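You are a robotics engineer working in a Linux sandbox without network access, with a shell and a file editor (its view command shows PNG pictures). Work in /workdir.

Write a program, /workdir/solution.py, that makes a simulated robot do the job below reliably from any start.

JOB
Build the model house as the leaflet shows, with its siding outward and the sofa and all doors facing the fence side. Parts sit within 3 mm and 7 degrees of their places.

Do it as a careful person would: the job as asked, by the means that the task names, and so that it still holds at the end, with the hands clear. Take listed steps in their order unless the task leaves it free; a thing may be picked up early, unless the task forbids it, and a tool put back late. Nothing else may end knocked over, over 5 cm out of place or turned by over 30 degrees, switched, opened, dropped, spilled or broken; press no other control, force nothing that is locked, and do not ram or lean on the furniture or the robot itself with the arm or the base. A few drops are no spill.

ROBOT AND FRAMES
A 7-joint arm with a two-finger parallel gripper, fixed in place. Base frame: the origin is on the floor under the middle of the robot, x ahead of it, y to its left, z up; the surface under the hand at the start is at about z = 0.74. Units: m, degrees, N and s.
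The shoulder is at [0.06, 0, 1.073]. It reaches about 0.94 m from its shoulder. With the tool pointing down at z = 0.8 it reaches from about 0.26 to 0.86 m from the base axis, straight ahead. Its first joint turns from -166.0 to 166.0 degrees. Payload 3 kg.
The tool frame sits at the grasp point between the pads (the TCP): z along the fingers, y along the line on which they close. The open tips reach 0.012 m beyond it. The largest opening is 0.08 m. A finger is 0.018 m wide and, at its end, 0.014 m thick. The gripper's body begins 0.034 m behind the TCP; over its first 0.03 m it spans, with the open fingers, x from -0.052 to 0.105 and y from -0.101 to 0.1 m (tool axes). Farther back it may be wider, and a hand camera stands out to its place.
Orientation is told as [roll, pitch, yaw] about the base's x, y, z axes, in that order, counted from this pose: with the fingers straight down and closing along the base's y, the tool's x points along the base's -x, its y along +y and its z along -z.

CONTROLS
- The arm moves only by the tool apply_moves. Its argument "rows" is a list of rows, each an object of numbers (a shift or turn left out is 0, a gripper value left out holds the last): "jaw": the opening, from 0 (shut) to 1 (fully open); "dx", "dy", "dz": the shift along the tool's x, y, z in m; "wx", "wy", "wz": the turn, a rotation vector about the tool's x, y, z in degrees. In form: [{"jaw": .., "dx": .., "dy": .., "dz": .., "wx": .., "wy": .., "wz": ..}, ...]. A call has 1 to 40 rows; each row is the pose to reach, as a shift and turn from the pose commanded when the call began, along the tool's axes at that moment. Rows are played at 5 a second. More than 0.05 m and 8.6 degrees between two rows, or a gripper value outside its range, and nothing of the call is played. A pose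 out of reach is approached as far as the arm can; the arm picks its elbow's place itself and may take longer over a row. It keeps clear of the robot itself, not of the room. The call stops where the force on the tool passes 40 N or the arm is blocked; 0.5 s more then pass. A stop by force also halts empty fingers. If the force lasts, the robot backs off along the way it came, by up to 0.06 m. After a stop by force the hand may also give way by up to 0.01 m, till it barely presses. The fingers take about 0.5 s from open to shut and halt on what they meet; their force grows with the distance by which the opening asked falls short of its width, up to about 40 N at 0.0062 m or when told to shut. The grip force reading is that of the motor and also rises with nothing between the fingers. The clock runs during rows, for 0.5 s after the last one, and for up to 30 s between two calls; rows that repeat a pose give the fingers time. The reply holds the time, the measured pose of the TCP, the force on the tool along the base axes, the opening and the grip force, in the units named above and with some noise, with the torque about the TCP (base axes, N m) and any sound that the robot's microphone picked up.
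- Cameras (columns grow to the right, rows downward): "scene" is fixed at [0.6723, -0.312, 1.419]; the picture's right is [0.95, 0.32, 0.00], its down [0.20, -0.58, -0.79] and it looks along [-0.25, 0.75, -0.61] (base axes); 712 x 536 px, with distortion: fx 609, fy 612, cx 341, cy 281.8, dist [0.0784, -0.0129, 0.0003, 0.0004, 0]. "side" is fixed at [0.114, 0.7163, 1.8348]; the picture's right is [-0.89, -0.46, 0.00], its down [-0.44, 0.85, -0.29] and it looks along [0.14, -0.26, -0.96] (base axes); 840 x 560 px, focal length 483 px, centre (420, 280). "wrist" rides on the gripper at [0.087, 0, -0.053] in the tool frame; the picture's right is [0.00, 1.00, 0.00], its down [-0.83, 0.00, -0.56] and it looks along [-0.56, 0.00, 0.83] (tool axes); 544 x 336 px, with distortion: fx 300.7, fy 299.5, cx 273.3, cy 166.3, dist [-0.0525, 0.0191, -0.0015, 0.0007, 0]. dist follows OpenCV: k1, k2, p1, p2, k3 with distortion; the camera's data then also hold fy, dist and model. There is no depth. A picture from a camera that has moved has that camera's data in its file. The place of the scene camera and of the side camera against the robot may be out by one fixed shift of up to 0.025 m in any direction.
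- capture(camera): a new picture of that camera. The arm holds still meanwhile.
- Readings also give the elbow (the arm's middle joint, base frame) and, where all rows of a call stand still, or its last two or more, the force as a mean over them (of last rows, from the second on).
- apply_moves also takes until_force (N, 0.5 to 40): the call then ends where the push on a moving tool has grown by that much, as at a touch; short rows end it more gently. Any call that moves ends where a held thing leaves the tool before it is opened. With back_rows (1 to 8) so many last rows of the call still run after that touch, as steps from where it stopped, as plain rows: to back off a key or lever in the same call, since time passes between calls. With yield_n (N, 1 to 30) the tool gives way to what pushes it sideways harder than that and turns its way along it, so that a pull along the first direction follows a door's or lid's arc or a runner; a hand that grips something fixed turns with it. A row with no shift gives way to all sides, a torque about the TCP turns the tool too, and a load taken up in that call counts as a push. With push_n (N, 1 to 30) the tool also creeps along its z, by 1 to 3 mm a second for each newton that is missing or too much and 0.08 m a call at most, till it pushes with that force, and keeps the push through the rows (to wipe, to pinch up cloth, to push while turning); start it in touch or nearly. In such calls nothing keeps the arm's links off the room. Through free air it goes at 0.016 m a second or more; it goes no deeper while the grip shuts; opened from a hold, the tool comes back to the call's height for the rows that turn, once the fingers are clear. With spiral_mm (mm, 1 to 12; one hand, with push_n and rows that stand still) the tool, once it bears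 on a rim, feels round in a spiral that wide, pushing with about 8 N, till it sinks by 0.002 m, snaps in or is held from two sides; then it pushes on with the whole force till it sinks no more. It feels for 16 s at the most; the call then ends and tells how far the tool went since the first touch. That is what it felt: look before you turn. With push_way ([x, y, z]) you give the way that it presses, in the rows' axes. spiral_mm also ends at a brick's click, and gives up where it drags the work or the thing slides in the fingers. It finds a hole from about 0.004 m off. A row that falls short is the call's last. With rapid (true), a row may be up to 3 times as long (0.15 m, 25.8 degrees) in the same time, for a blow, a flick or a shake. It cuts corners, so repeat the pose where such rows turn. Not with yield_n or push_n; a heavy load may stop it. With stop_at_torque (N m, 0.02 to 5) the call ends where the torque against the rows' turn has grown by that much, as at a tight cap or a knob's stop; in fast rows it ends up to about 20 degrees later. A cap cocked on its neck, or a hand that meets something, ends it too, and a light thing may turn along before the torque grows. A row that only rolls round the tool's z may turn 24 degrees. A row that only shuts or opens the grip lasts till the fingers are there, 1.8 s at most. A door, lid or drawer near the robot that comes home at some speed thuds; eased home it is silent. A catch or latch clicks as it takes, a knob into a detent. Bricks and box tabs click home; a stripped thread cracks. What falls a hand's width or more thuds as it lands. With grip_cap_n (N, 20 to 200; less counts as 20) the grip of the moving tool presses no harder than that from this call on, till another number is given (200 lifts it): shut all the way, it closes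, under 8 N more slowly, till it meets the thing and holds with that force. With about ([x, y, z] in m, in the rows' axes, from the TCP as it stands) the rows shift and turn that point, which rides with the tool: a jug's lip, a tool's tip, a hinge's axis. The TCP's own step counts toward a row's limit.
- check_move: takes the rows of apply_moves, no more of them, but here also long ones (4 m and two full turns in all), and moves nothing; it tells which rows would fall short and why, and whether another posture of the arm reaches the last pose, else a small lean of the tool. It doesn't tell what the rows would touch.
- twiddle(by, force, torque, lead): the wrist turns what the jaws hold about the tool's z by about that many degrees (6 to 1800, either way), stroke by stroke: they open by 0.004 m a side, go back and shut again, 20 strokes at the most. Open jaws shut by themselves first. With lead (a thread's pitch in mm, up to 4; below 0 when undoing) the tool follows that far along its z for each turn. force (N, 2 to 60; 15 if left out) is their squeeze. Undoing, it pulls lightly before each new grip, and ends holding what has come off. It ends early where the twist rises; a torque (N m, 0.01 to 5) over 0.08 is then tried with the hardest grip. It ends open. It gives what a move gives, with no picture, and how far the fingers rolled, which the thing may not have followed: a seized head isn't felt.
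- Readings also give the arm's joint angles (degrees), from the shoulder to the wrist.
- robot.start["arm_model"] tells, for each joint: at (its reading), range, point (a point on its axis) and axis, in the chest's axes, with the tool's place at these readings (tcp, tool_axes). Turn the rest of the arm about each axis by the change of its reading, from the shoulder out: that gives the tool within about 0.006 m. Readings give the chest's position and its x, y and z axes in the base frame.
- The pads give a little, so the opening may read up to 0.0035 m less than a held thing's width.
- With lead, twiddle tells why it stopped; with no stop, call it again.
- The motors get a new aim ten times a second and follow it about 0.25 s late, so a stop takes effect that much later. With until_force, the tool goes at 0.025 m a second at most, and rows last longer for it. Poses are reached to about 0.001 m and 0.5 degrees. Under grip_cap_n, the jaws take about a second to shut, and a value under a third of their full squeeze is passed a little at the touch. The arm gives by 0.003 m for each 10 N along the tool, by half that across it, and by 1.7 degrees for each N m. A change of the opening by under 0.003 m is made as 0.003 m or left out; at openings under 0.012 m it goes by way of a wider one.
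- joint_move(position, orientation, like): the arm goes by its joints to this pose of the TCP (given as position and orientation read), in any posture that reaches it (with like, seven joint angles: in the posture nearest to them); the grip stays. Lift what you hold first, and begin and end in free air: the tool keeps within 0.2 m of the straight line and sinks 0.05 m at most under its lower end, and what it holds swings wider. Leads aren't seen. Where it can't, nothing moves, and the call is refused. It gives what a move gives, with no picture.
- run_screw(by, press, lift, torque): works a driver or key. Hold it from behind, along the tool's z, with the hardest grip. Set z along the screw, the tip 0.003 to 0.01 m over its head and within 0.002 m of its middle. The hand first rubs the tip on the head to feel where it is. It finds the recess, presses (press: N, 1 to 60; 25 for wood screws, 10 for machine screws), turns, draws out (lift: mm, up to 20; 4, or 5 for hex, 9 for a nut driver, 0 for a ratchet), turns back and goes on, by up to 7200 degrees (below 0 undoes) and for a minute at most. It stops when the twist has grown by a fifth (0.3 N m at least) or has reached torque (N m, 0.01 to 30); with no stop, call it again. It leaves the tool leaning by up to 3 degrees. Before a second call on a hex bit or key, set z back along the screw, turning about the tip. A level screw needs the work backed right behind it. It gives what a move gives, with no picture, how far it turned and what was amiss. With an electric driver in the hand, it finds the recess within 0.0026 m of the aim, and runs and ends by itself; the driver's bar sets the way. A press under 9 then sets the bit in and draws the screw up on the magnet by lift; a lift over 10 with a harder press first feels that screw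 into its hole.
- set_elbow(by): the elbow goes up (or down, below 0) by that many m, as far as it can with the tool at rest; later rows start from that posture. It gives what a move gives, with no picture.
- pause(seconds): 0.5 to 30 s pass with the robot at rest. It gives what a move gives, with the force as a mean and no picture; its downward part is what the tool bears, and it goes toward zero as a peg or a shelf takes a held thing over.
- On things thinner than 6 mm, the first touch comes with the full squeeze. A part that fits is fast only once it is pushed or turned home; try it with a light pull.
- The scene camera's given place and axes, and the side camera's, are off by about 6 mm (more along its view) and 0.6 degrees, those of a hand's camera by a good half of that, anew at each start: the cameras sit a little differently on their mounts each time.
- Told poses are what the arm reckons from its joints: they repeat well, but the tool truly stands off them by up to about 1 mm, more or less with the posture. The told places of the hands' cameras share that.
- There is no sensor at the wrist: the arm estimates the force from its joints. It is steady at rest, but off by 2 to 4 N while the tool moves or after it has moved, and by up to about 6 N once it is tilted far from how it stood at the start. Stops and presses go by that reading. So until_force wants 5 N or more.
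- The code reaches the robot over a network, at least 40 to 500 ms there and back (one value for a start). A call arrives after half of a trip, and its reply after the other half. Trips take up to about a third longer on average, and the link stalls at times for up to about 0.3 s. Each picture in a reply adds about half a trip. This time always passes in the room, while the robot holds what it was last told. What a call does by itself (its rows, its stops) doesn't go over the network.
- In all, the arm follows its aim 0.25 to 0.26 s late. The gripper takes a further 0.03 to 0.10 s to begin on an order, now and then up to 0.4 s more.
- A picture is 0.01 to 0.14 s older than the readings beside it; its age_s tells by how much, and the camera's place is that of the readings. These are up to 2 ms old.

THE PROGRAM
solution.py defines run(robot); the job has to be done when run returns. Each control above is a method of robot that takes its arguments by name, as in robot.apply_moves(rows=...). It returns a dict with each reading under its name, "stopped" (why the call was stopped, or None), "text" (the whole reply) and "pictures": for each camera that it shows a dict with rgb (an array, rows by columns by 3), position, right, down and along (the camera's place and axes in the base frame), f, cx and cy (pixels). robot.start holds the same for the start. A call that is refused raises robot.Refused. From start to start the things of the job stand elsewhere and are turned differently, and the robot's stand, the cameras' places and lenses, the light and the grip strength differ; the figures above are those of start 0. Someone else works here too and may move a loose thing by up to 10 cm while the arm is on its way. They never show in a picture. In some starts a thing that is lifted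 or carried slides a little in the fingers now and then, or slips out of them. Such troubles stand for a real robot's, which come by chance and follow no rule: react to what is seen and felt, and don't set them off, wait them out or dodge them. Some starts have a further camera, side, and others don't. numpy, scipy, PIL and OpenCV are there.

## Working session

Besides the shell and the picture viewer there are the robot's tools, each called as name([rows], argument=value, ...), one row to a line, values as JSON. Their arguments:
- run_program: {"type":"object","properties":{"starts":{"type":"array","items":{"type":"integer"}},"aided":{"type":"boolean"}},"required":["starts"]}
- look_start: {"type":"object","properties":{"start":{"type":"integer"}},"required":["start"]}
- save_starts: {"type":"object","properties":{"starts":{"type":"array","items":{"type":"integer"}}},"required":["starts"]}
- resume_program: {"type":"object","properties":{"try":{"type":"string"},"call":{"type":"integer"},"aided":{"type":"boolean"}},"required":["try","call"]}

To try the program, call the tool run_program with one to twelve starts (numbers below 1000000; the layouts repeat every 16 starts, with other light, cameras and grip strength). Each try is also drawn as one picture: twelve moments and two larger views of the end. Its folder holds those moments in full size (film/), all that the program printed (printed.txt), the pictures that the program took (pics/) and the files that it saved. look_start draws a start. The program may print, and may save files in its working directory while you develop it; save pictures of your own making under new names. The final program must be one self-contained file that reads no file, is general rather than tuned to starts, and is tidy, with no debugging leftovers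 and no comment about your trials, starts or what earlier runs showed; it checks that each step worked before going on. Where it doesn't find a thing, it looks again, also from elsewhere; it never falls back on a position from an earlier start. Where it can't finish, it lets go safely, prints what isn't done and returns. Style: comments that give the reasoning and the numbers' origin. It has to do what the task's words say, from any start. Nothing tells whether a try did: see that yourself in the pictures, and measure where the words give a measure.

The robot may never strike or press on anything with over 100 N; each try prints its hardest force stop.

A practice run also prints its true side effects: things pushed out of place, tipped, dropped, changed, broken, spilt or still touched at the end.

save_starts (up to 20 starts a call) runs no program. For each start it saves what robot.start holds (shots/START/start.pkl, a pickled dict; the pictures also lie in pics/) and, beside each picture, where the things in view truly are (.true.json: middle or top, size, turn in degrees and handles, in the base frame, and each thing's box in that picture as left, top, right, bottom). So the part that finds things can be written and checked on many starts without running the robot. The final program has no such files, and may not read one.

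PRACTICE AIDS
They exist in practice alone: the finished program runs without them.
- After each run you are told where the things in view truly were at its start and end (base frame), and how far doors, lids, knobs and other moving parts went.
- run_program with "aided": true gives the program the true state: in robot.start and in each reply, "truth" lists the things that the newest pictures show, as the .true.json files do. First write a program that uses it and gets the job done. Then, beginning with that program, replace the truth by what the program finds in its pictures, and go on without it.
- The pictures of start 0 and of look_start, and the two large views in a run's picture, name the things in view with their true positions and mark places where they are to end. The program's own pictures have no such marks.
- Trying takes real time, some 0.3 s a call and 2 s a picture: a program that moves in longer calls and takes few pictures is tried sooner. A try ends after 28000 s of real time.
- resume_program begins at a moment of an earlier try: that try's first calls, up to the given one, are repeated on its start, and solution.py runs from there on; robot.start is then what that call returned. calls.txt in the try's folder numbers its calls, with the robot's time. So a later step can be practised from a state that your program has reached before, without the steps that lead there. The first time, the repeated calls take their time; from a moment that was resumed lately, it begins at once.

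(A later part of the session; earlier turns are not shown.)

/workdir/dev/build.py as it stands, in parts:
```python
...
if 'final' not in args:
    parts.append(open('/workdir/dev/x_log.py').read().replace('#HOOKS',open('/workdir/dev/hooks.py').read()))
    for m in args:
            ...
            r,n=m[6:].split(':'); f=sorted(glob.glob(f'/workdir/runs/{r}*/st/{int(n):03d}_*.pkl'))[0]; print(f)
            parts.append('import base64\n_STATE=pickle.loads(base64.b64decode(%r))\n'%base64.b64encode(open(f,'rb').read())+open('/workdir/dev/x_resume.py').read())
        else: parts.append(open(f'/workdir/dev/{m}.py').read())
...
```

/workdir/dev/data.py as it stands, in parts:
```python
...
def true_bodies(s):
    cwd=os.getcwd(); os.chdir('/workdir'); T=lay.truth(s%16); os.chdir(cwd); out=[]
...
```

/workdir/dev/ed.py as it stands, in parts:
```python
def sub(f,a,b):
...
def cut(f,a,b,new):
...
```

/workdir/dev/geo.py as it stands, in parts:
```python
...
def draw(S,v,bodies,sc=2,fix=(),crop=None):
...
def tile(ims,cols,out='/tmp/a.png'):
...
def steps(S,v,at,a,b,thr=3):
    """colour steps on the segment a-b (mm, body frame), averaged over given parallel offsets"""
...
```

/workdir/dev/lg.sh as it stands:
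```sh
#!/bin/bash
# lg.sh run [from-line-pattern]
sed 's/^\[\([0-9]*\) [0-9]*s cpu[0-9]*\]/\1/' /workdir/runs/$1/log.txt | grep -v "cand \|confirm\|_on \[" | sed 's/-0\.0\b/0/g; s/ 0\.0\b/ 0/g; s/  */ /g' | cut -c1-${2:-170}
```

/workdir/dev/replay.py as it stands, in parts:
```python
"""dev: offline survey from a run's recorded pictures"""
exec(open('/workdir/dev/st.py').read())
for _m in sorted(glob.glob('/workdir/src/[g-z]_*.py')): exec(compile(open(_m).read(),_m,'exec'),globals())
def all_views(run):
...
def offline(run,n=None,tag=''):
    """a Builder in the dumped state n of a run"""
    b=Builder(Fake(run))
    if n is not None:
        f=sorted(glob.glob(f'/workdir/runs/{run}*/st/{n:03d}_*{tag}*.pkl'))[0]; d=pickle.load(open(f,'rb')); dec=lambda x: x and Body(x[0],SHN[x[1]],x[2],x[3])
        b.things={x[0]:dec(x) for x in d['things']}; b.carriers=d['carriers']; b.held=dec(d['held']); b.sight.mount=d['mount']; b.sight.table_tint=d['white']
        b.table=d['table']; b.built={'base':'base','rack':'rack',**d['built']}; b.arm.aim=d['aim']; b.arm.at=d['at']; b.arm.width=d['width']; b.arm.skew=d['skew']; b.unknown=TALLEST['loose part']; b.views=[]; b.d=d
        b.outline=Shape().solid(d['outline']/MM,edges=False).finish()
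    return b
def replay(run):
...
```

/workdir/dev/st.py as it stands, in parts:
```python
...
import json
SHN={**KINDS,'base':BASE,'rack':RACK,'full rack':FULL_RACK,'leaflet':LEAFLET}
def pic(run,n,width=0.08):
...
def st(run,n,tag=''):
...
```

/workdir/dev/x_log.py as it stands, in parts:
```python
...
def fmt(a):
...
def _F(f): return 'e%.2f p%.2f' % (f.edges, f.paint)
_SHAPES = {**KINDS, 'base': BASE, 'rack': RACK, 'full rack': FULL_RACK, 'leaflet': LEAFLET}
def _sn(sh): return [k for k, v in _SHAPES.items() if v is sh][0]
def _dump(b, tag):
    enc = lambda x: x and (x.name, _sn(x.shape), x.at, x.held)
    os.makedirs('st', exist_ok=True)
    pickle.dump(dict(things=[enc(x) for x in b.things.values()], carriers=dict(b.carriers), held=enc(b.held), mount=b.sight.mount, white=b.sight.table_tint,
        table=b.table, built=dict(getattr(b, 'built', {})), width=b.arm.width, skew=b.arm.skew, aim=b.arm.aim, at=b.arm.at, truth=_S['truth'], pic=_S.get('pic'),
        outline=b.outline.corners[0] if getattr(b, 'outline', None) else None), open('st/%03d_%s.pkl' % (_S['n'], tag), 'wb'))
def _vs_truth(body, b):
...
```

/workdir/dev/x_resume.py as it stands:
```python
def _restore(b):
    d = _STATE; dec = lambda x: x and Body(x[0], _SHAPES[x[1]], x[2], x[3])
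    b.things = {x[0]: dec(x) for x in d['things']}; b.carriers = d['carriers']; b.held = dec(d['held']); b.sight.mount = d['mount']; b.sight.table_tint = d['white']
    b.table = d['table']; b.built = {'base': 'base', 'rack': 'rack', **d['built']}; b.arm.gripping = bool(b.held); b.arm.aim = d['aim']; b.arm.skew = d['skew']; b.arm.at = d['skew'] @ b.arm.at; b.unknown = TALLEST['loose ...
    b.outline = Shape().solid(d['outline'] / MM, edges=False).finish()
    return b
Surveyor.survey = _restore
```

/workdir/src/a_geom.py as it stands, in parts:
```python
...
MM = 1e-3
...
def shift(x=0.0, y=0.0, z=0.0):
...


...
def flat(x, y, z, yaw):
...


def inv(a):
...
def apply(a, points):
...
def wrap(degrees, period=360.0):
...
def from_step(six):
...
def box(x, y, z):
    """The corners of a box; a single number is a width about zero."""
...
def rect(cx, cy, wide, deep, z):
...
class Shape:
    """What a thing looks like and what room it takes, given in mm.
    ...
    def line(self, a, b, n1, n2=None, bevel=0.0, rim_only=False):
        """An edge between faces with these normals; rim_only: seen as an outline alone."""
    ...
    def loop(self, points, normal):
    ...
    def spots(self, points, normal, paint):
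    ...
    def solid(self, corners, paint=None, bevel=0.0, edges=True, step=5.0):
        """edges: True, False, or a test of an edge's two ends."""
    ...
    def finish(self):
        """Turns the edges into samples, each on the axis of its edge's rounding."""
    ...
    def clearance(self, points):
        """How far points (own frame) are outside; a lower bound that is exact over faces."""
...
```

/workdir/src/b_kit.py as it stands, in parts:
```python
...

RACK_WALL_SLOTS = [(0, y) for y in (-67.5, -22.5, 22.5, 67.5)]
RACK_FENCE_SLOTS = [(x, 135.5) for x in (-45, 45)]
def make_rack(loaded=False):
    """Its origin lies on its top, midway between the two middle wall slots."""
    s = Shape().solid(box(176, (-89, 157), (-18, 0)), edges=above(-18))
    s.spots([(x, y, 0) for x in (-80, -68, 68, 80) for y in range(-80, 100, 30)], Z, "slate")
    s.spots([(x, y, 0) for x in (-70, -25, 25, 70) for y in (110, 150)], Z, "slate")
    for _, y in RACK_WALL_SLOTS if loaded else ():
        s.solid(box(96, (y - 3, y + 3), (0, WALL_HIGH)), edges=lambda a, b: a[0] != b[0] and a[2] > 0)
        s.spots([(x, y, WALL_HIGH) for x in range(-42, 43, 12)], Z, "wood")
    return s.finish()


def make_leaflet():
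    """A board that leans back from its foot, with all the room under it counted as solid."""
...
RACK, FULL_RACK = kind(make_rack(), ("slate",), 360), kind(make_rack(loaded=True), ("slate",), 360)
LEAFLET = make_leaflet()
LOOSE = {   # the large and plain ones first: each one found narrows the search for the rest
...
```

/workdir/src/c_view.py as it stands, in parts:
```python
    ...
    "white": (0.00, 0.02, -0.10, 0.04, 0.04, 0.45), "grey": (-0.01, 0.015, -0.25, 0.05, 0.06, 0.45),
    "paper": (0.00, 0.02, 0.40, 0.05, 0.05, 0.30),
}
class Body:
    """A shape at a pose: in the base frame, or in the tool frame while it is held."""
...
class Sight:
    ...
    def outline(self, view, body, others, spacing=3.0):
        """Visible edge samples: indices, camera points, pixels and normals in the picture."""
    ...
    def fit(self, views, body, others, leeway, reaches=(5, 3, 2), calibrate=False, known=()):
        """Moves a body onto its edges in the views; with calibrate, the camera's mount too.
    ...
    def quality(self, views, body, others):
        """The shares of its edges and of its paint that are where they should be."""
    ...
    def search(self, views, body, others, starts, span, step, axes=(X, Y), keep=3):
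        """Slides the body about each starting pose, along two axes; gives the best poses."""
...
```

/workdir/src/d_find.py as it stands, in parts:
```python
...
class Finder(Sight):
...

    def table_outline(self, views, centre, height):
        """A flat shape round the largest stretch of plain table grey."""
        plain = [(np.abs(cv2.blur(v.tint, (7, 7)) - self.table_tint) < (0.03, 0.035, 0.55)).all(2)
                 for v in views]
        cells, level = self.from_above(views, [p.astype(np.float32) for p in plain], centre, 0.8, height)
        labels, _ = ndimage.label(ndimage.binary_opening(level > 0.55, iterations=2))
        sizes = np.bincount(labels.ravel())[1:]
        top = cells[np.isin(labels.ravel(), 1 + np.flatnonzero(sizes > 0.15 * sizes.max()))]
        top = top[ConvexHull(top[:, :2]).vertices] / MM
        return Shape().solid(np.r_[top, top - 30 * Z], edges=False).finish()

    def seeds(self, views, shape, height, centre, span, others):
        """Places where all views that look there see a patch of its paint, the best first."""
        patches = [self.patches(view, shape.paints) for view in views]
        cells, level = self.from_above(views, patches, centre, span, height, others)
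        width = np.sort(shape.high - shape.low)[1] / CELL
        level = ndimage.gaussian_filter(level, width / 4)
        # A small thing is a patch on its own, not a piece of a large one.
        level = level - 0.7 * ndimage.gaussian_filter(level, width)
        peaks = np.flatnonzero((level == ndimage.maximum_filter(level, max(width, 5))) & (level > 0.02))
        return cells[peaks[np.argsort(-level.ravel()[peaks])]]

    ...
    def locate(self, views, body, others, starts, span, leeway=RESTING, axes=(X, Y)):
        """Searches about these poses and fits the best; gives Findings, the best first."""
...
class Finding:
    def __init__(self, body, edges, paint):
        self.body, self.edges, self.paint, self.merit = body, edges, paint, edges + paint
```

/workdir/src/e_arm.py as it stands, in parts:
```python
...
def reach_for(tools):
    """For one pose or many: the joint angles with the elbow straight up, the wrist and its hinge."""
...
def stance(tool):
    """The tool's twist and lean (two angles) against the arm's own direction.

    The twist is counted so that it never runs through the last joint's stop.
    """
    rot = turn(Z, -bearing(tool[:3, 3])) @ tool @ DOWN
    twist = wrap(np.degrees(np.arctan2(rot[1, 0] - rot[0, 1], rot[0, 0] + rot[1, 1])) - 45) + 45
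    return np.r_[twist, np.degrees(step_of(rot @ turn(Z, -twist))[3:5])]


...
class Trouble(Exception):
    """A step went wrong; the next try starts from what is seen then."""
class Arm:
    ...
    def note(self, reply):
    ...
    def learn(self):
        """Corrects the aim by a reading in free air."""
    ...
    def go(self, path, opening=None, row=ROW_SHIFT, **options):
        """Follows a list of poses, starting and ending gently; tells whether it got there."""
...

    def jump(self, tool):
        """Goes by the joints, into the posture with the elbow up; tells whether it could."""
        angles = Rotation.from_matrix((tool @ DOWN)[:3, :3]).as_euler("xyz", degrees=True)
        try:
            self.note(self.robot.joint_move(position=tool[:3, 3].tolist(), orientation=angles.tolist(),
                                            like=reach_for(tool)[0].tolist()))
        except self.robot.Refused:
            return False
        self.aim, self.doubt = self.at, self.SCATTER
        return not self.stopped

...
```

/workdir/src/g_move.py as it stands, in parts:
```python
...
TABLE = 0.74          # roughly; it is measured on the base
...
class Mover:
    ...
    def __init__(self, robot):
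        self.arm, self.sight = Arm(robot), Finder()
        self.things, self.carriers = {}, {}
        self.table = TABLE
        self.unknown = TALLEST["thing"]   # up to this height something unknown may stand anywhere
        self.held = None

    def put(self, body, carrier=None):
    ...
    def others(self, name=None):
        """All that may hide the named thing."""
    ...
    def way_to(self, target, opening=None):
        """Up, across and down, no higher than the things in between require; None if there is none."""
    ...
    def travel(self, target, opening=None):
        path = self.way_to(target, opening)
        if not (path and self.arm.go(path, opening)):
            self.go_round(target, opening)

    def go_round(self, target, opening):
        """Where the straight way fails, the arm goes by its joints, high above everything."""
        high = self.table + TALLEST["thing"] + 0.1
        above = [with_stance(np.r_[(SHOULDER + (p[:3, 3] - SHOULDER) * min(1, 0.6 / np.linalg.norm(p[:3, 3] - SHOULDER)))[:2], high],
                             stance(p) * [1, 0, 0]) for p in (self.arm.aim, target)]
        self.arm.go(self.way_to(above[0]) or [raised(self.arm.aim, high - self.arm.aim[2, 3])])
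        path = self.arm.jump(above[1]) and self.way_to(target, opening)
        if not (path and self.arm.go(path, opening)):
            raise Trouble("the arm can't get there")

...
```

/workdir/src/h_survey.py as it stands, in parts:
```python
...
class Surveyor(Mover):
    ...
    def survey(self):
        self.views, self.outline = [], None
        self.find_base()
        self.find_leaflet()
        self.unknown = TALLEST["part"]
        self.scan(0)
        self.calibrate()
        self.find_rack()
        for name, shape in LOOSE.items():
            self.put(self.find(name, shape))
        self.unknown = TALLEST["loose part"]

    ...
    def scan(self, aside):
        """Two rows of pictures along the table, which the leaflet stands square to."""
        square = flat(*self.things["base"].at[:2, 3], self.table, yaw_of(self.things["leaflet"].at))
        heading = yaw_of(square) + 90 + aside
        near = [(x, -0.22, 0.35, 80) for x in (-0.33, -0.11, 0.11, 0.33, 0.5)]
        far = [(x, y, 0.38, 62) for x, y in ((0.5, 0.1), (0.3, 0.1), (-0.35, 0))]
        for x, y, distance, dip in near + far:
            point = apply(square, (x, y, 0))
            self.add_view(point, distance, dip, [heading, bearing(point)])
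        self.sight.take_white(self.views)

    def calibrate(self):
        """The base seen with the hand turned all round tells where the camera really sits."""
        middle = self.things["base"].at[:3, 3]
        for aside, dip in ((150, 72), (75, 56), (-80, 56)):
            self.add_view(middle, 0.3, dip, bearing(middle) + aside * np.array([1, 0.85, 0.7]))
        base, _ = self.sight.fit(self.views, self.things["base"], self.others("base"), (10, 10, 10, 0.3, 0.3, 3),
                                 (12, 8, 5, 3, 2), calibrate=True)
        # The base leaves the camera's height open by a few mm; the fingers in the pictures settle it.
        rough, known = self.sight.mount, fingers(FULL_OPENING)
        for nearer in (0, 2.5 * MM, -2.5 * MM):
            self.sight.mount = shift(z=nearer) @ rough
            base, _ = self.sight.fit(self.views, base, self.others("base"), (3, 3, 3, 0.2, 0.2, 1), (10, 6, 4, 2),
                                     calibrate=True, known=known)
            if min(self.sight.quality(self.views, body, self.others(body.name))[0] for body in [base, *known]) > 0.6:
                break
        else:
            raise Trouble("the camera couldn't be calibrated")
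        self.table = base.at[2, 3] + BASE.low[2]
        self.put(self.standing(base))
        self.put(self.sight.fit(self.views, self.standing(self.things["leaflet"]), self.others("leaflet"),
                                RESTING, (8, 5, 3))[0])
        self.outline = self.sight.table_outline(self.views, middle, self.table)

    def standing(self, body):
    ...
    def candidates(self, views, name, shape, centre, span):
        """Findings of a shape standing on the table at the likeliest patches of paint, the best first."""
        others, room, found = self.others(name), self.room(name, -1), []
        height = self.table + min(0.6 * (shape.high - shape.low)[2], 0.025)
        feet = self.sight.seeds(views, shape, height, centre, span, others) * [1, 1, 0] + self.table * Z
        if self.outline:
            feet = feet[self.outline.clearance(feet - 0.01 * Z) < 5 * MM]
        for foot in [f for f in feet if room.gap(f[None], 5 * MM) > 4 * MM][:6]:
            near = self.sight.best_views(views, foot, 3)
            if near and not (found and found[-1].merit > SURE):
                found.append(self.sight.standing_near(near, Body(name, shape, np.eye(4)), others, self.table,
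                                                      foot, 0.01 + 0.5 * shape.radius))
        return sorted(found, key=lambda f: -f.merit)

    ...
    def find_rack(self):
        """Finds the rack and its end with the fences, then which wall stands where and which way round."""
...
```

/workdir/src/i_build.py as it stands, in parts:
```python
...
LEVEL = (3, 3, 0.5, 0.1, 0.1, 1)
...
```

View /tmp/a.png

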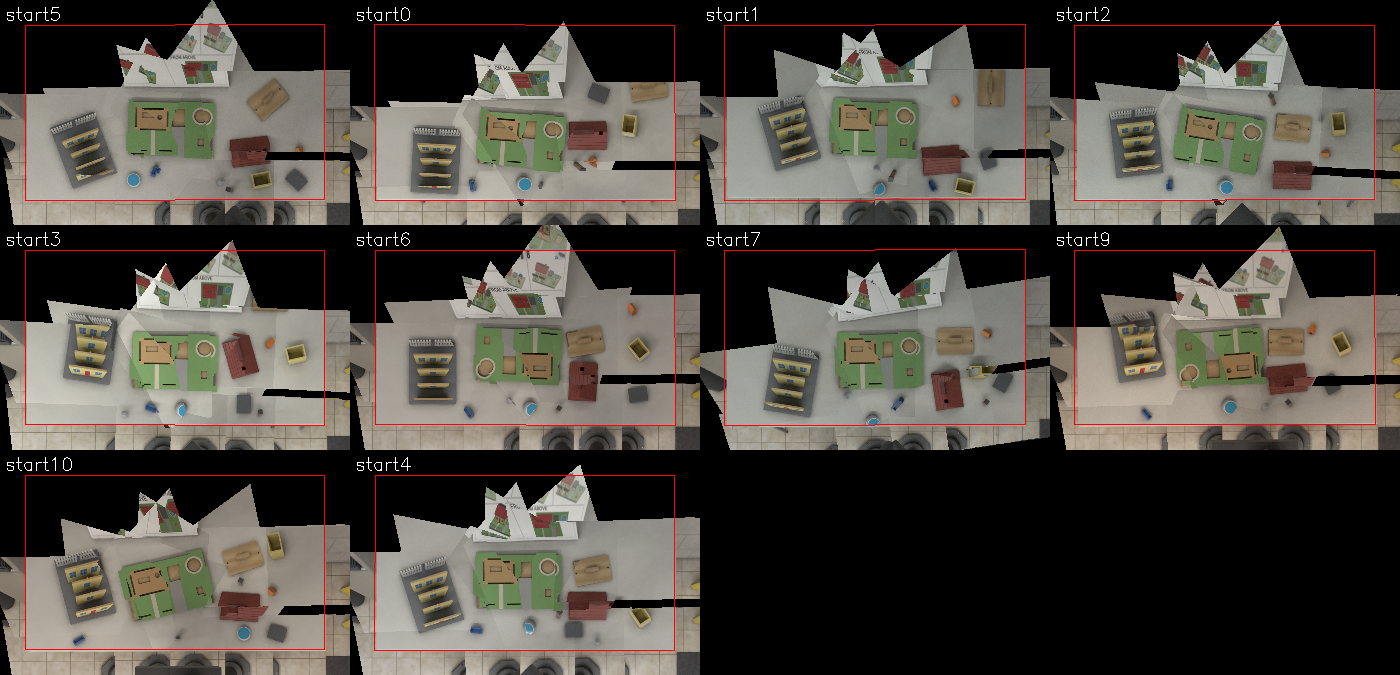

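```bash
cd /workdir; cat > /tmp/v.py <<'E'
exec(open('/workdir/dev/replay.py').read())
a=cv2.imread('/workdir/shots/5/pics/000_side.png'); b_=cv2.imread('/workdir/shots/7/pics/000_scene.png')
g=lambda i:(255*(i/255)**0.7).astype(np.uint8)
run='017_start7'; b=offline(run,int(os.path.basename(glob.glob(f'/workdir/runs/{run}/st/*survey.pkl')[0])[:3]),'survey'); V=all_views(run)
fr=b.things['leaflet'].at@from_step([-.07216,-.08404,0,0,0,np.radians(-8.53)])
TT=Shape().solid(box(1200,700,(-25,0)),edges=lambda a,b:min(a[2],b[2])>-1,bevel=2).finish()
print(steps(b.sight,V[7],fr,(480,200,0),(480,420,0),1.0))
tile([g(a),g(b_),draw(b.sight,V[7],[Body('t',TT,fr)],1.5)],2)
for s in range(16):
    B=true_bodies(s); base=[x for x in B if x.kind=='base'][0]
E
python /tmp/v.py
```

```text
[(202.45, 1), (206.25, 1), (210.35, 1), (210.85, 1), (214.25, 1), (284.2, 1), (302.45, 1), (303.1, 1), (321.75, 1), (322.6, 1), (334.65, 4), (335.3, 4), (337.2, 10), (337.8, 10), (338.55, 10), (340.5, 6), (342.9, 1), (343.6, 1), (349.0, 2), (353.3, 1), (355.9, 3), (356.95, 2), (358.65, 1), (359.5, 1), (361.4, 1), (363.95, 1), (364.55, 1), (365.05, 1), (366.9, 1), (368.2, 1), (369.05, 1), (369.8, 1), (380.75, 1), (381.55, 1), (382.35, 1), (384.15, 1), (384.7, 1), (386.6, 1), (387.05, 1), (387.5, 1), (387.85, 1)]
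```

View /tmp/a.png

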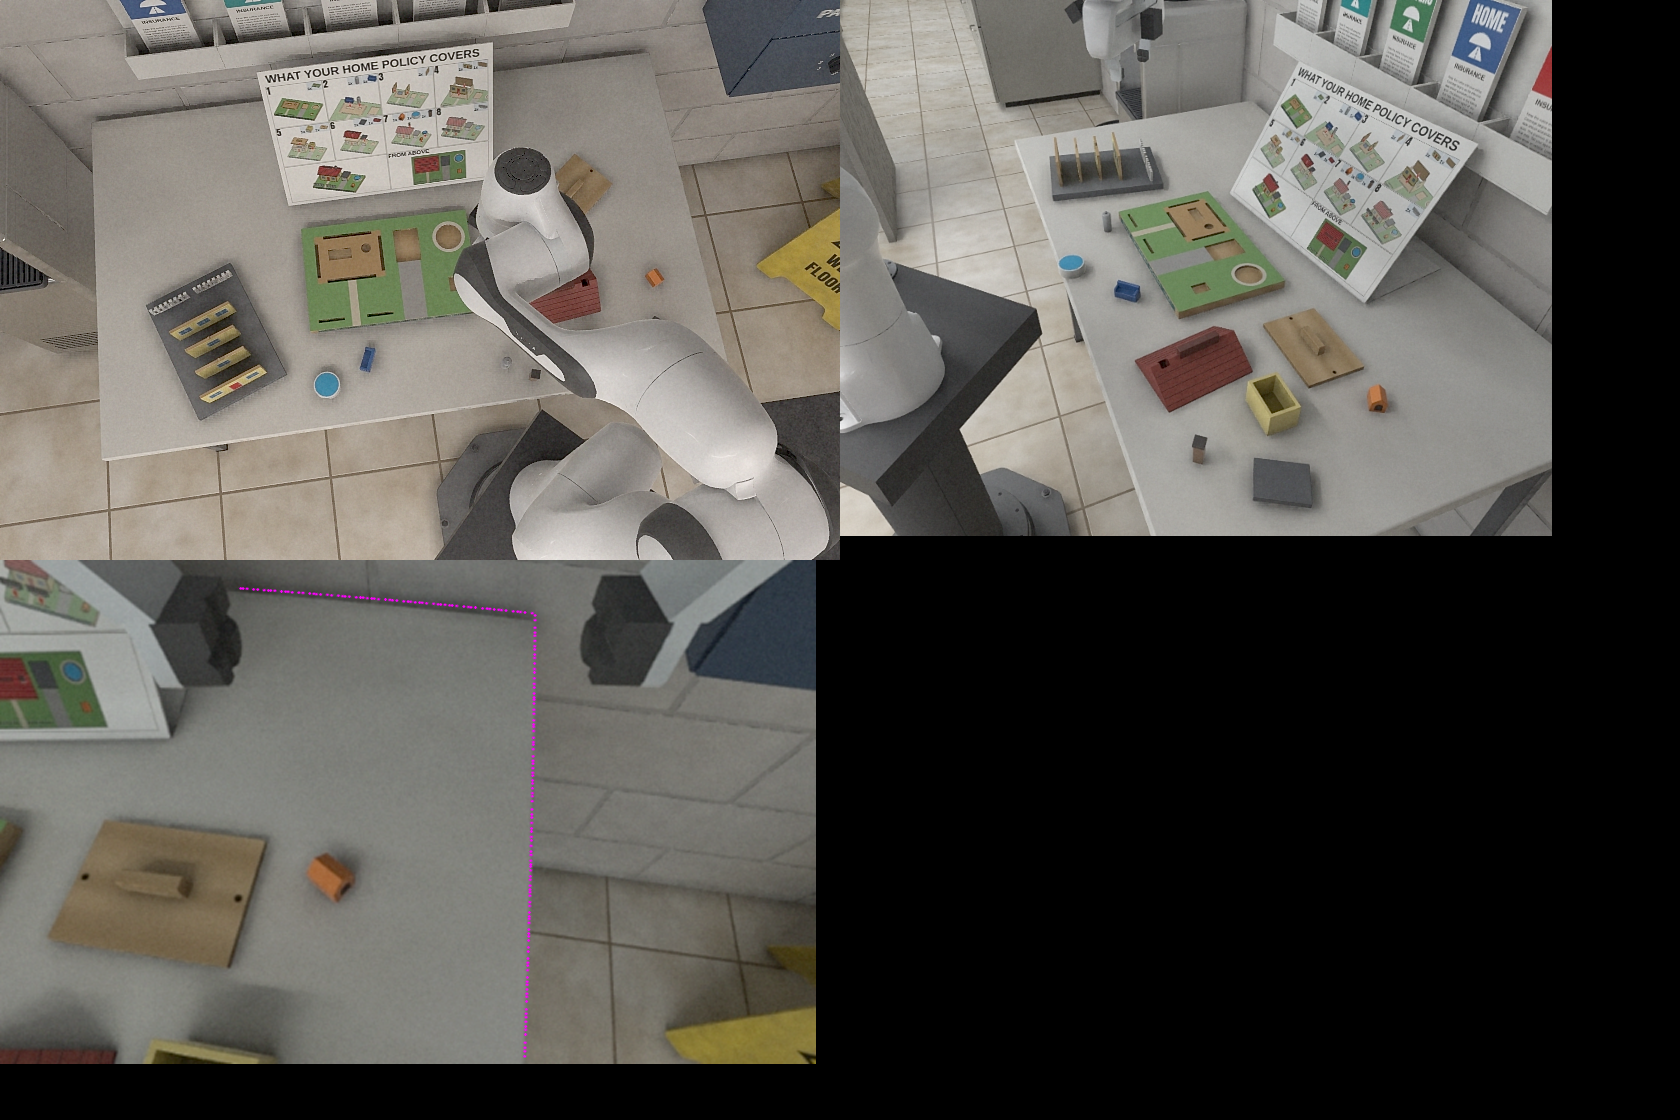

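```bash
cd /workdir; cat > /tmp/s.py <<'E'
import re,glob,collections,sys
D=collections.defaultdict(list)
for f in sum([glob.glob(p+'/log.txt') for p in sys.argv[1:]],[]):
    cur=None
    for l in open(f):
        m=re.search(r'TAKE (.*?)( \d)? c\d',l)
        if m: cur=m.group(1)
        m=re.search(r'(see_part|see_held|PLACED .*?|see_carrier .*?) e([\d.]+) p([\d.]+)',l)
        if m: D[m.group(1).split()[0]+(' '+m.group(1).split()[1] if 'carrier' in m.group(1) else ' '+str(cur))].append((float(m.group(2)),float(m.group(3))))
        m=re.search(r"cand (.*?) \['e([\d.]+) p([\d.]+)",l)
        if m: D['cand '+m.group(1)].append((float(m.group(2)),float(m.group(3))))
import numpy as np
for k in sorted(D):
    a=np.array(D[k]); print('%-24s n%3d e %s p %s'%(k,len(a),np.sort(a[:,0])[[0,min(1,len(a)-1),len(a)//2]],np.sort(a[:,1])[[0,min(1,len(a)-1),len(a)//2]]))
E
python /tmp/s.py 'runs/01[4-7]*'; grep -h "PLACED" runs/017*/log.txt | sed 's/^[^]]*\] *PLACED //' | awk '{for(i=1;i<=NF;i++) if($i~/^p0/) k=i; x=$(k+1);y=$(k+2);z=$(k+3); if (x*x>1.5||y*y>1.5||z*z>1.5||$(k+4)^2>2||$(k+5)^2>2||$(k+6)^2>4) print}' | cut -c1-130
```

```text
PLACED attic floor       n  7 e [0.69 0.71 0.73] p [0.77 0.78 0.85]
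PLACED chimney           n  4 e [0.65 0.71 0.79] p [0.64 0.66 0.68]
PLACED doghouse          n  5 e [0.84 0.85 0.86] p [0.42 0.43 0.45]
PLACED fence             n 11 e [0.66 0.75 0.8 ] p [0.39 0.65 0.77]
PLACED garage            n  7 e [0.91 0.91 0.92] p [0.52 0.59 0.6 ]
PLACED garage roof       n  7 e [0.79 0.79 0.8 ] p [0.7  0.72 0.73]
PLACED heater            n  9 e [0.57 0.69 0.7 ] p [0.43 0.44 0.56]
PLACED house roof        n  6 e [0.66 0.71 0.73] p [0.78 0.79 0.8 ]
PLACED pool              n  5 e [0.87 0.87 0.88] p [0.79 0.84 0.84]
PLACED sofa              n  9 e [0.71 0.72 0.78] p [0.48 0.55 0.58]
PLACED wall              n 31 e [0.72 0.78 0.87] p [0.43 0.45 0.72]
cand attic floor         n 11 e [0.46 0.59 0.7 ] p [0.79 0.8  0.84]
cand base                n 10 e [0.7  0.72 0.75] p [0.91 0.91 0.93]
cand chimney             n  9 e [0.73 0.74 0.79] p [0.64 0.69 0.77]
cand doghouse            n  9 e [0.68 0.73 0.81] p [0.56 0.62 0.7 ]
cand fence 1             n  2 e [0.26 0.49 0.49] p [0.84 0.87 0.87]
cand garage              n 10 e [0.72 0.77 0.82] p [0.52 0.73 0.78]
cand garage roof         n 13 e [0.18 0.28 0.73] p [0.24 0.36 0.8 ]
cand heater              n  9 e [0.46 0.49 0.58] p [0.63 0.65 0.66]
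cand house roof          n 11 e [0.78 0.79 0.84] p [0.77 0.81 0.84]
cand pool                n  9 e [0.72 0.75 0.81] p [0.73 0.75 0.77]
cand rack                n 10 e [0.71 0.72 0.76] p [0.76 0.77 0.79]
cand sofa                n  9 e [0.71 0.75 0.77] p [0.64 0.66 0.69]
see_carrier base         n252 e [0.37 0.57 0.9 ] p [0.46 0.5  0.83]
see_carrier rack         n 10 e [0.28 0.59 0.93] p [0.69 0.73 0.77]
see_held attic floor     n  7 e [0.62 0.64 0.7 ] p [0.51 0.62 0.81]
see_held chimney         n 11 e [0.12 0.17 0.27] p [0.44 0.46 0.58]
see_held doghouse        n 11 e [0.51 0.59 0.69] p [0.37 0.4  0.44]
see_held fence           n 16 e [0.45 0.45 0.65] p [0.57 0.58 0.7 ]
see_held garage          n  9 e [0.57 0.59 0.66] p [0.4  0.46 0.56]
see_held garage roof     n  7 e [0.5  0.51 0.6 ] p [0.67 0.7  0.72]
see_held heater          n  9 e [0.54 0.6  0.62] p [0.46 0.49 0.54]
see_held house roof      n 13 e [0.41 0.5  0.8 ] p [0.67 0.67 0.83]
see_held pool            n  7 e [0.59 0.63 0.64] p [0.55 0.57 0.62]
see_held sofa            n 19 e [0.36 0.49 0.72] p [0.46 0.47 0.53]
see_held wall            n 32 e [0.54 0.64 0.8 ] p [0.52 0.57 0.65]
see_part attic floor     n  8 e [0.06 0.56 0.61] p [0.53 0.73 0.86]
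see_part chimney         n  5 e [0.68 0.69 0.69] p [0.72 0.85 0.88]
see_part doghouse        n  5 e [0.75 0.78 0.8 ] p [0.47 0.65 0.8 ]
see_part fence           n  4 e [0.18 0.2  0.24] p [0.75 0.77 0.77]
see_part garage          n  7 e [0.71 0.72 0.81] p [0.71 0.8  0.82]
see_part garage roof     n  7 e [0.58 0.71 0.79] p [0.76 0.83 0.83]
see_part heater          n  9 e [0.4  0.49 0.57] p [0.58 0.6  0.66]
see_part house roof      n  9 e [0.16 0.64 0.69] p [0.46 0.76 0.79]
see_part pool            n  6 e [0.76 0.78 0.8 ] p [0.84 0.87 0.92]
see_part sofa            n  9 e [0.61 0.68 0.73] p [0.55 0.61 0.64]
house roof e0.73 p0.81 -0.2 -0.0 1.8 -0.3 0.3 -0.4 vs truth [ 1.5 -0.4  0.8] yaw -0.8 tilt 0
garage e0.91 p0.59 -0.4 -2.2 -1.4 0.5 0.4 -0.2 vs truth [-0.8  0.3 -0.2] yaw -0.3 tilt 0
house roof e0.76 p0.79 -1.0 0.8 2.0 -0.2 0.0 -0.3 vs truth [-0.5  0.1  1.3] yaw 0.2 tilt 0
fence 1 e0.82 p0.78 1.0 -0.9 -1.6 -0.1 -0.7 0.2 vs truth [-1.1 -0.2 -0.1] yaw 0.4 tilt 0
house roof e0.74 p0.78 -0.6 -0.1 1.8 -0.2 0.1 -0.3 vs truth [ 0.8 -0.5  1.1] yaw 0.0 tilt 0
fence 1 e0.77 p0.84 -1.7 -1.0 -0.9 0.3 -0.3 -1.0 vs truth [ 0.6 -0.3 -0.3] yaw -0.1 tilt 0
fence 2 e0.80 p0.80 1.7 0.1 2.4 -0.9 -1.2 -0.2 vs truth [-0.2 -3.2  1.5] yaw -0.1 tilt 0
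```

```bash
cd /workdir; cat dev/ed.py; cp -r src /tmp/src_ctx4; mkdir -p bak; cp -r src bak/src_017; cat > /tmp/e.py <<'E'
from dev.ed import *
K='src/b_kit.py'
sub(K,'''RACK_WALL_SLOTS = [''','''def make_table():
    """Its origin is the middle of its top, with the robot toward -y."""
    s = Shape().solid(box(1200, 700, (-25, 0)), bevel=2, edges=lambda a, b: min(a[2], b[2]) > -1)
    s.spots([(x, -330, 0) for x in range(-550, 551, 100)], Z, "table")
    s.spots([(x, y, 0) for x in (-580, 580) for y in range(-300, 100, 100)], Z, "table")
    return s.finish()


def make_surroundings():
    """In the table's frame: the wall with its brochure rack, the water cooler and the dispenser."""
    s = Shape()
    for x, y in (((-900, 900), (290, 500)), ((-900, -620), (-150, 290)), ((650, 900), (150, 290))):
        s.solid(box(x, y, (0, 1000)), edges=False)
    return s.finish()


RACK_WALL_SLOTS = [''')
sub(K,'''    for _, y in RACK_WALL_SLOTS if loaded else ():
''','''    for x, y in () if loaded else RACK_FENCE_SLOTS:
        s.loop(rect(x, y, 51.2, 5.7, 0), Z)
    for (_, y), side in itertools.product(() if loaded else RACK_WALL_SLOTS, (-3.35, 3.35)):
        s.line((-36, y + side, 0), (36, y + side, 0), Z)
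    for _, y in RACK_WALL_SLOTS if loaded else ():
''')
sub(K,'LEAFLET = make_leaflet()','LEAFLET, TABLE_TOP, SURROUNDINGS = make_leaflet(), make_table(), make_surroundings()')
V='src/c_view.py'
sub(V,'''"paper": (0.00, 0.02, 0.40, 0.05, 0.05, 0.30),''','''"paper": (0.00, 0.02, 0.40, 0.05, 0.05, 0.30), "table": (0.00, 0.00, -0.10, 0.04, 0.04, 0.45),''')
D='src/d_find.py'
cut(D,'    def table_outline(','    def seeds(','')
sub(D,'''        self.body, self.edges, self.paint, self.merit = body, edges, paint, edges + paint''',
'''        self.body, self.edges, self.paint = body, edges, paint
        # The right paint alone proves little: the table is as pale as a fence.
        self.merit = edges + min(paint, 1.7 * edges)''')
A='src/e_arm.py'
sub(A,'''    twist = wrap(np.degrees(np.arctan2(rot[1, 0] - rot[0, 1], rot[0, 0] + rot[1, 1])) - 45) + 45
''','''    roll = reach_for(tool)[0][6]
    twist = wrap(np.degrees(np.arctan2(rot[1, 0] - rot[0, 1], rot[0, 0] + rot[1, 1])) + roll) - roll
''')
sub(A,'''    def jump(self, tool):''','''    def raise_elbow(self):
        """Over many moves the elbow creeps aside, where it could meet the leaflet or a joint's stop."""
        if abs(self.joints[2]) > 45:
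            self.note(self.robot.set_elbow(by=0.2))
            self.doubt = self.doubt + self.SCATTER
            self.learn()

    def jump(self, tool):''')
G='src/g_move.py'
sub(G,'''        path = self.way_to(target, opening)
        if not (path and self.arm.go(path, opening)):
            self.go_round(target, opening)
''','''        self.arm.raise_elbow()
        path = self.way_to(target, opening)
        if not (path and self.arm.go(path, opening)):
            self.go_round(target, opening)
''')
sub(G,'stance(p) * [1, 0, 0]) for p','(np.clip(stance(p)[0], -100, 190), 0, 0)) for p')
S='src/h_survey.py'
sub(S,'''        self.views, self.outline = [], None
''','''        self.views = []
''')
sub(S,'''        self.calibrate()
        self.find_rack()''','''        self.calibrate()
        self.find_table()
        self.find_rack()''')
sub(S,'''        self.outline = self.sight.table_outline(self.views, middle, self.table)
''','''
    def find_table(self):
        """Its edges bound the search for parts, and tell where the wall and the furniture are."""
        leaflet = self.things["leaflet"].at
        starts = [leaflet @ flat(0, -0.1, 0, a) for a in np.arange(-18, 18.1, 1.5)]
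        for aside in (30, -30, None):
            best, *rivals = self.sight.locate(self.views, Body("table", TABLE_TOP, leaflet), self.others(), starts,
                                              0.2, (10, 10, 0.5, 0.05, 0.05, 1))
            # Its rim is pale on pale, so it need only stand out from the other tries.
            if best.edges > 0.4 or best.edges > 2 * max([0.1] + [rival.edges for rival in rivals]):
                self.top = best.body
                return self.put(Body("surroundings", SURROUNDINGS, self.top.at))
            if aside:
                self.scan(aside)
        raise Trouble("the table's edges weren't found")
''')
sub(S,'''        if self.outline:
            feet = feet[self.outline.clearance(feet - 0.01 * Z) < 5 * MM]
''','''        if self.top:
            feet = feet[TABLE_TOP.clearance(apply(inv(self.top.at), feet - 0.01 * Z)) < 10 * MM]
''')
sub(S,'near = [(x, -0.22, 0.35, 80)','near = [(x, -0.185, 0.35, 80)')
sub(S,'((0.5, 0.1), (0.3, 0.1), (-0.35, 0))','((0.5, 0.11), (0.3, 0.13), (-0.35, 0))')
sub(G,"        self.table = TABLE\n","        self.table, self.top = TABLE, None\n")
sub('dev/x_log.py',"outline=b.outline.corners[0] if getattr(b, 'outline', None) else None)","top=b.top.at if b.top else None)")
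sub('dev/x_log.py',"'leaflet': LEAFLET}","'leaflet': LEAFLET, 'surroundings': SURROUNDINGS}")
sub('dev/st.py',"'leaflet':LEAFLET}","'leaflet':LEAFLET,'surroundings':SURROUNDINGS}")
sub('dev/x_resume.py',"    b.outline = Shape().solid(d['outline'] / MM, edges=False).finish()\n","    b.top = Body('table', TABLE_TOP, d['top'] if 'top' in d else b.things['leaflet'].at @ shift(0, -0.09))\n    b.put(Body('surroundings', SURROUNDINGS, b.top.at))\n")
sub('dev/replay.py',"        b.outline=Shape().solid(d['outline']/MM,edges=False).finish()\n","        b.top=Body('table',TABLE_TOP,d['top'] if 'top' in d else b.things['leaflet'].at@shift(0,-0.09)); b.put(Body('surroundings',SURROUNDINGS,b.top.at))\n")
E
PYTHONPATH=. python /tmp/e.py; cat > /tmp/v.py <<'E'
exec(open('/workdir/dev/replay.py').read())
S,v,T,h,d=st('017_start6',236,'placed'); ims=[]
for n in (231,236):
    S,v,T,h,d=st('017_start6',n); r=T['rack']; oth=[x for x in list(T.values())+[h] if x and x.name!='rack']
    r2,sp=S.fit([v],r,oth,LEVEL,(8,5,3,2)); print(fmt(inv(r.at)@r2.at),S.quality([v],r,oth),S.quality([v],r2,oth),sp)
    ims.append(draw(S,v,[r2],1.5,fix=oth))
tile(ims,2)
E
python /tmp/v.py
```

```text
def sub(f,a,b):
    f='/workdir/'+f; s=open(f).read(); assert s.count(a)==1,(f,a,s.count(a)); open(f,'w').write(s.replace(a,b))
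def cut(f,a,b,new):
    f='/workdir/'+f; s=open(f).read(); i=s.index(a); j=s.index(b,i) if b else len(s); open(f,'w').write(s[:i]+new+s[j:])Traceback (most recent call last):
  File "/tmp/v.py", line 4, in <module>
    S,v,T,h,d=st('017_start6',n); r=T['rack']; oth=[x for x in list(T.values())+[h] if x and x.name!='rack']
              ~~^^^^^^^^^^^^^^^^
  File "<string>", line 10, in st
IndexError: list index out of range
```

```bash
cd /workdir; sed -i 's/(231,236)/(230,236)/; s/dev\/replay.py/dev\/replay.py/' /tmp/v.py; python /tmp/v.py; sh dev/lg.sh 017_start6 | awk '$1>=222 && $1<=236'
```

```text
[0.03, 0.12, 0.01, -0.06, -0.01, 0.07] (np.float64(0.929089386490006), np.float32(0.7716114)) (np.float64(0.9434633857704742), np.float32(0.7674172)) [0.046 0.292 0.08  0.082 0.054 0.08 ]
[0.16, 0.15, 0.13, -0.04, -0.01, -0.0] (np.float64(0.909663396763788), np.float32(0.8037781)) (np.float64(0.9409641119543133), np.float32(0.8058563)) [0.048 0.268 0.089 0.086 0.058 0.082]
222 see_carrier base e0.89 p0.71 -0.1 0 -0.2 0 0 0
222 PLACED chimney e0.65 p0.64 0.4 0.3 0.3 -0.3 0.2 0.9 vs truth [ 0.8 -0.6 0. ] yaw 0.2 tilt 0
222 TAKE fence 2 c0.5 w4 at [ 0. 0. 23.] lean 0/0 j7 -43/-30
226 push10 ok at-end [ 0.5 -0.4 -0.1] F [2.5 2.4 2.2]
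228 taken w 4.5 off -0.4 0 -0.1 0 0 0
230 see_carrier rack e0.94 p0.77 -1.2 0.2 0.1 0 0 0.7
230 see_held e0.51 p0.84 0.4 -0.1 0.1 -0.3 -0.6 -0.2 | slid e0.51 p0.84 -0.4 0.2 1.3 0.2 0.5 0.1 vs truth [ 0.4 -0.9 -0.8] yaw 0.6 tilt 0
232 push5 ok at-end [ 0.3 -0.1 0.3] F [3.1 1.1 1.9]
233 push5 ok at-end [0.7 0.3 3.1] F [2.6 1.5 6.1]
236 see_carrier rack e0.93 p0.80 0 -0.2 -0.1 0 0 0.1
236 PLACED fence 2 e0.80 p0.80 1.7 0.1 2.4 -0.9 -1.2 -0.2 vs truth [-0.2 -3.2 1.5] yaw -0.1 tilt 0
236 TAKE fence 2 c5.5 w76 at [ 0. 4. 30.] lean 0/0 j7 59/-155
```

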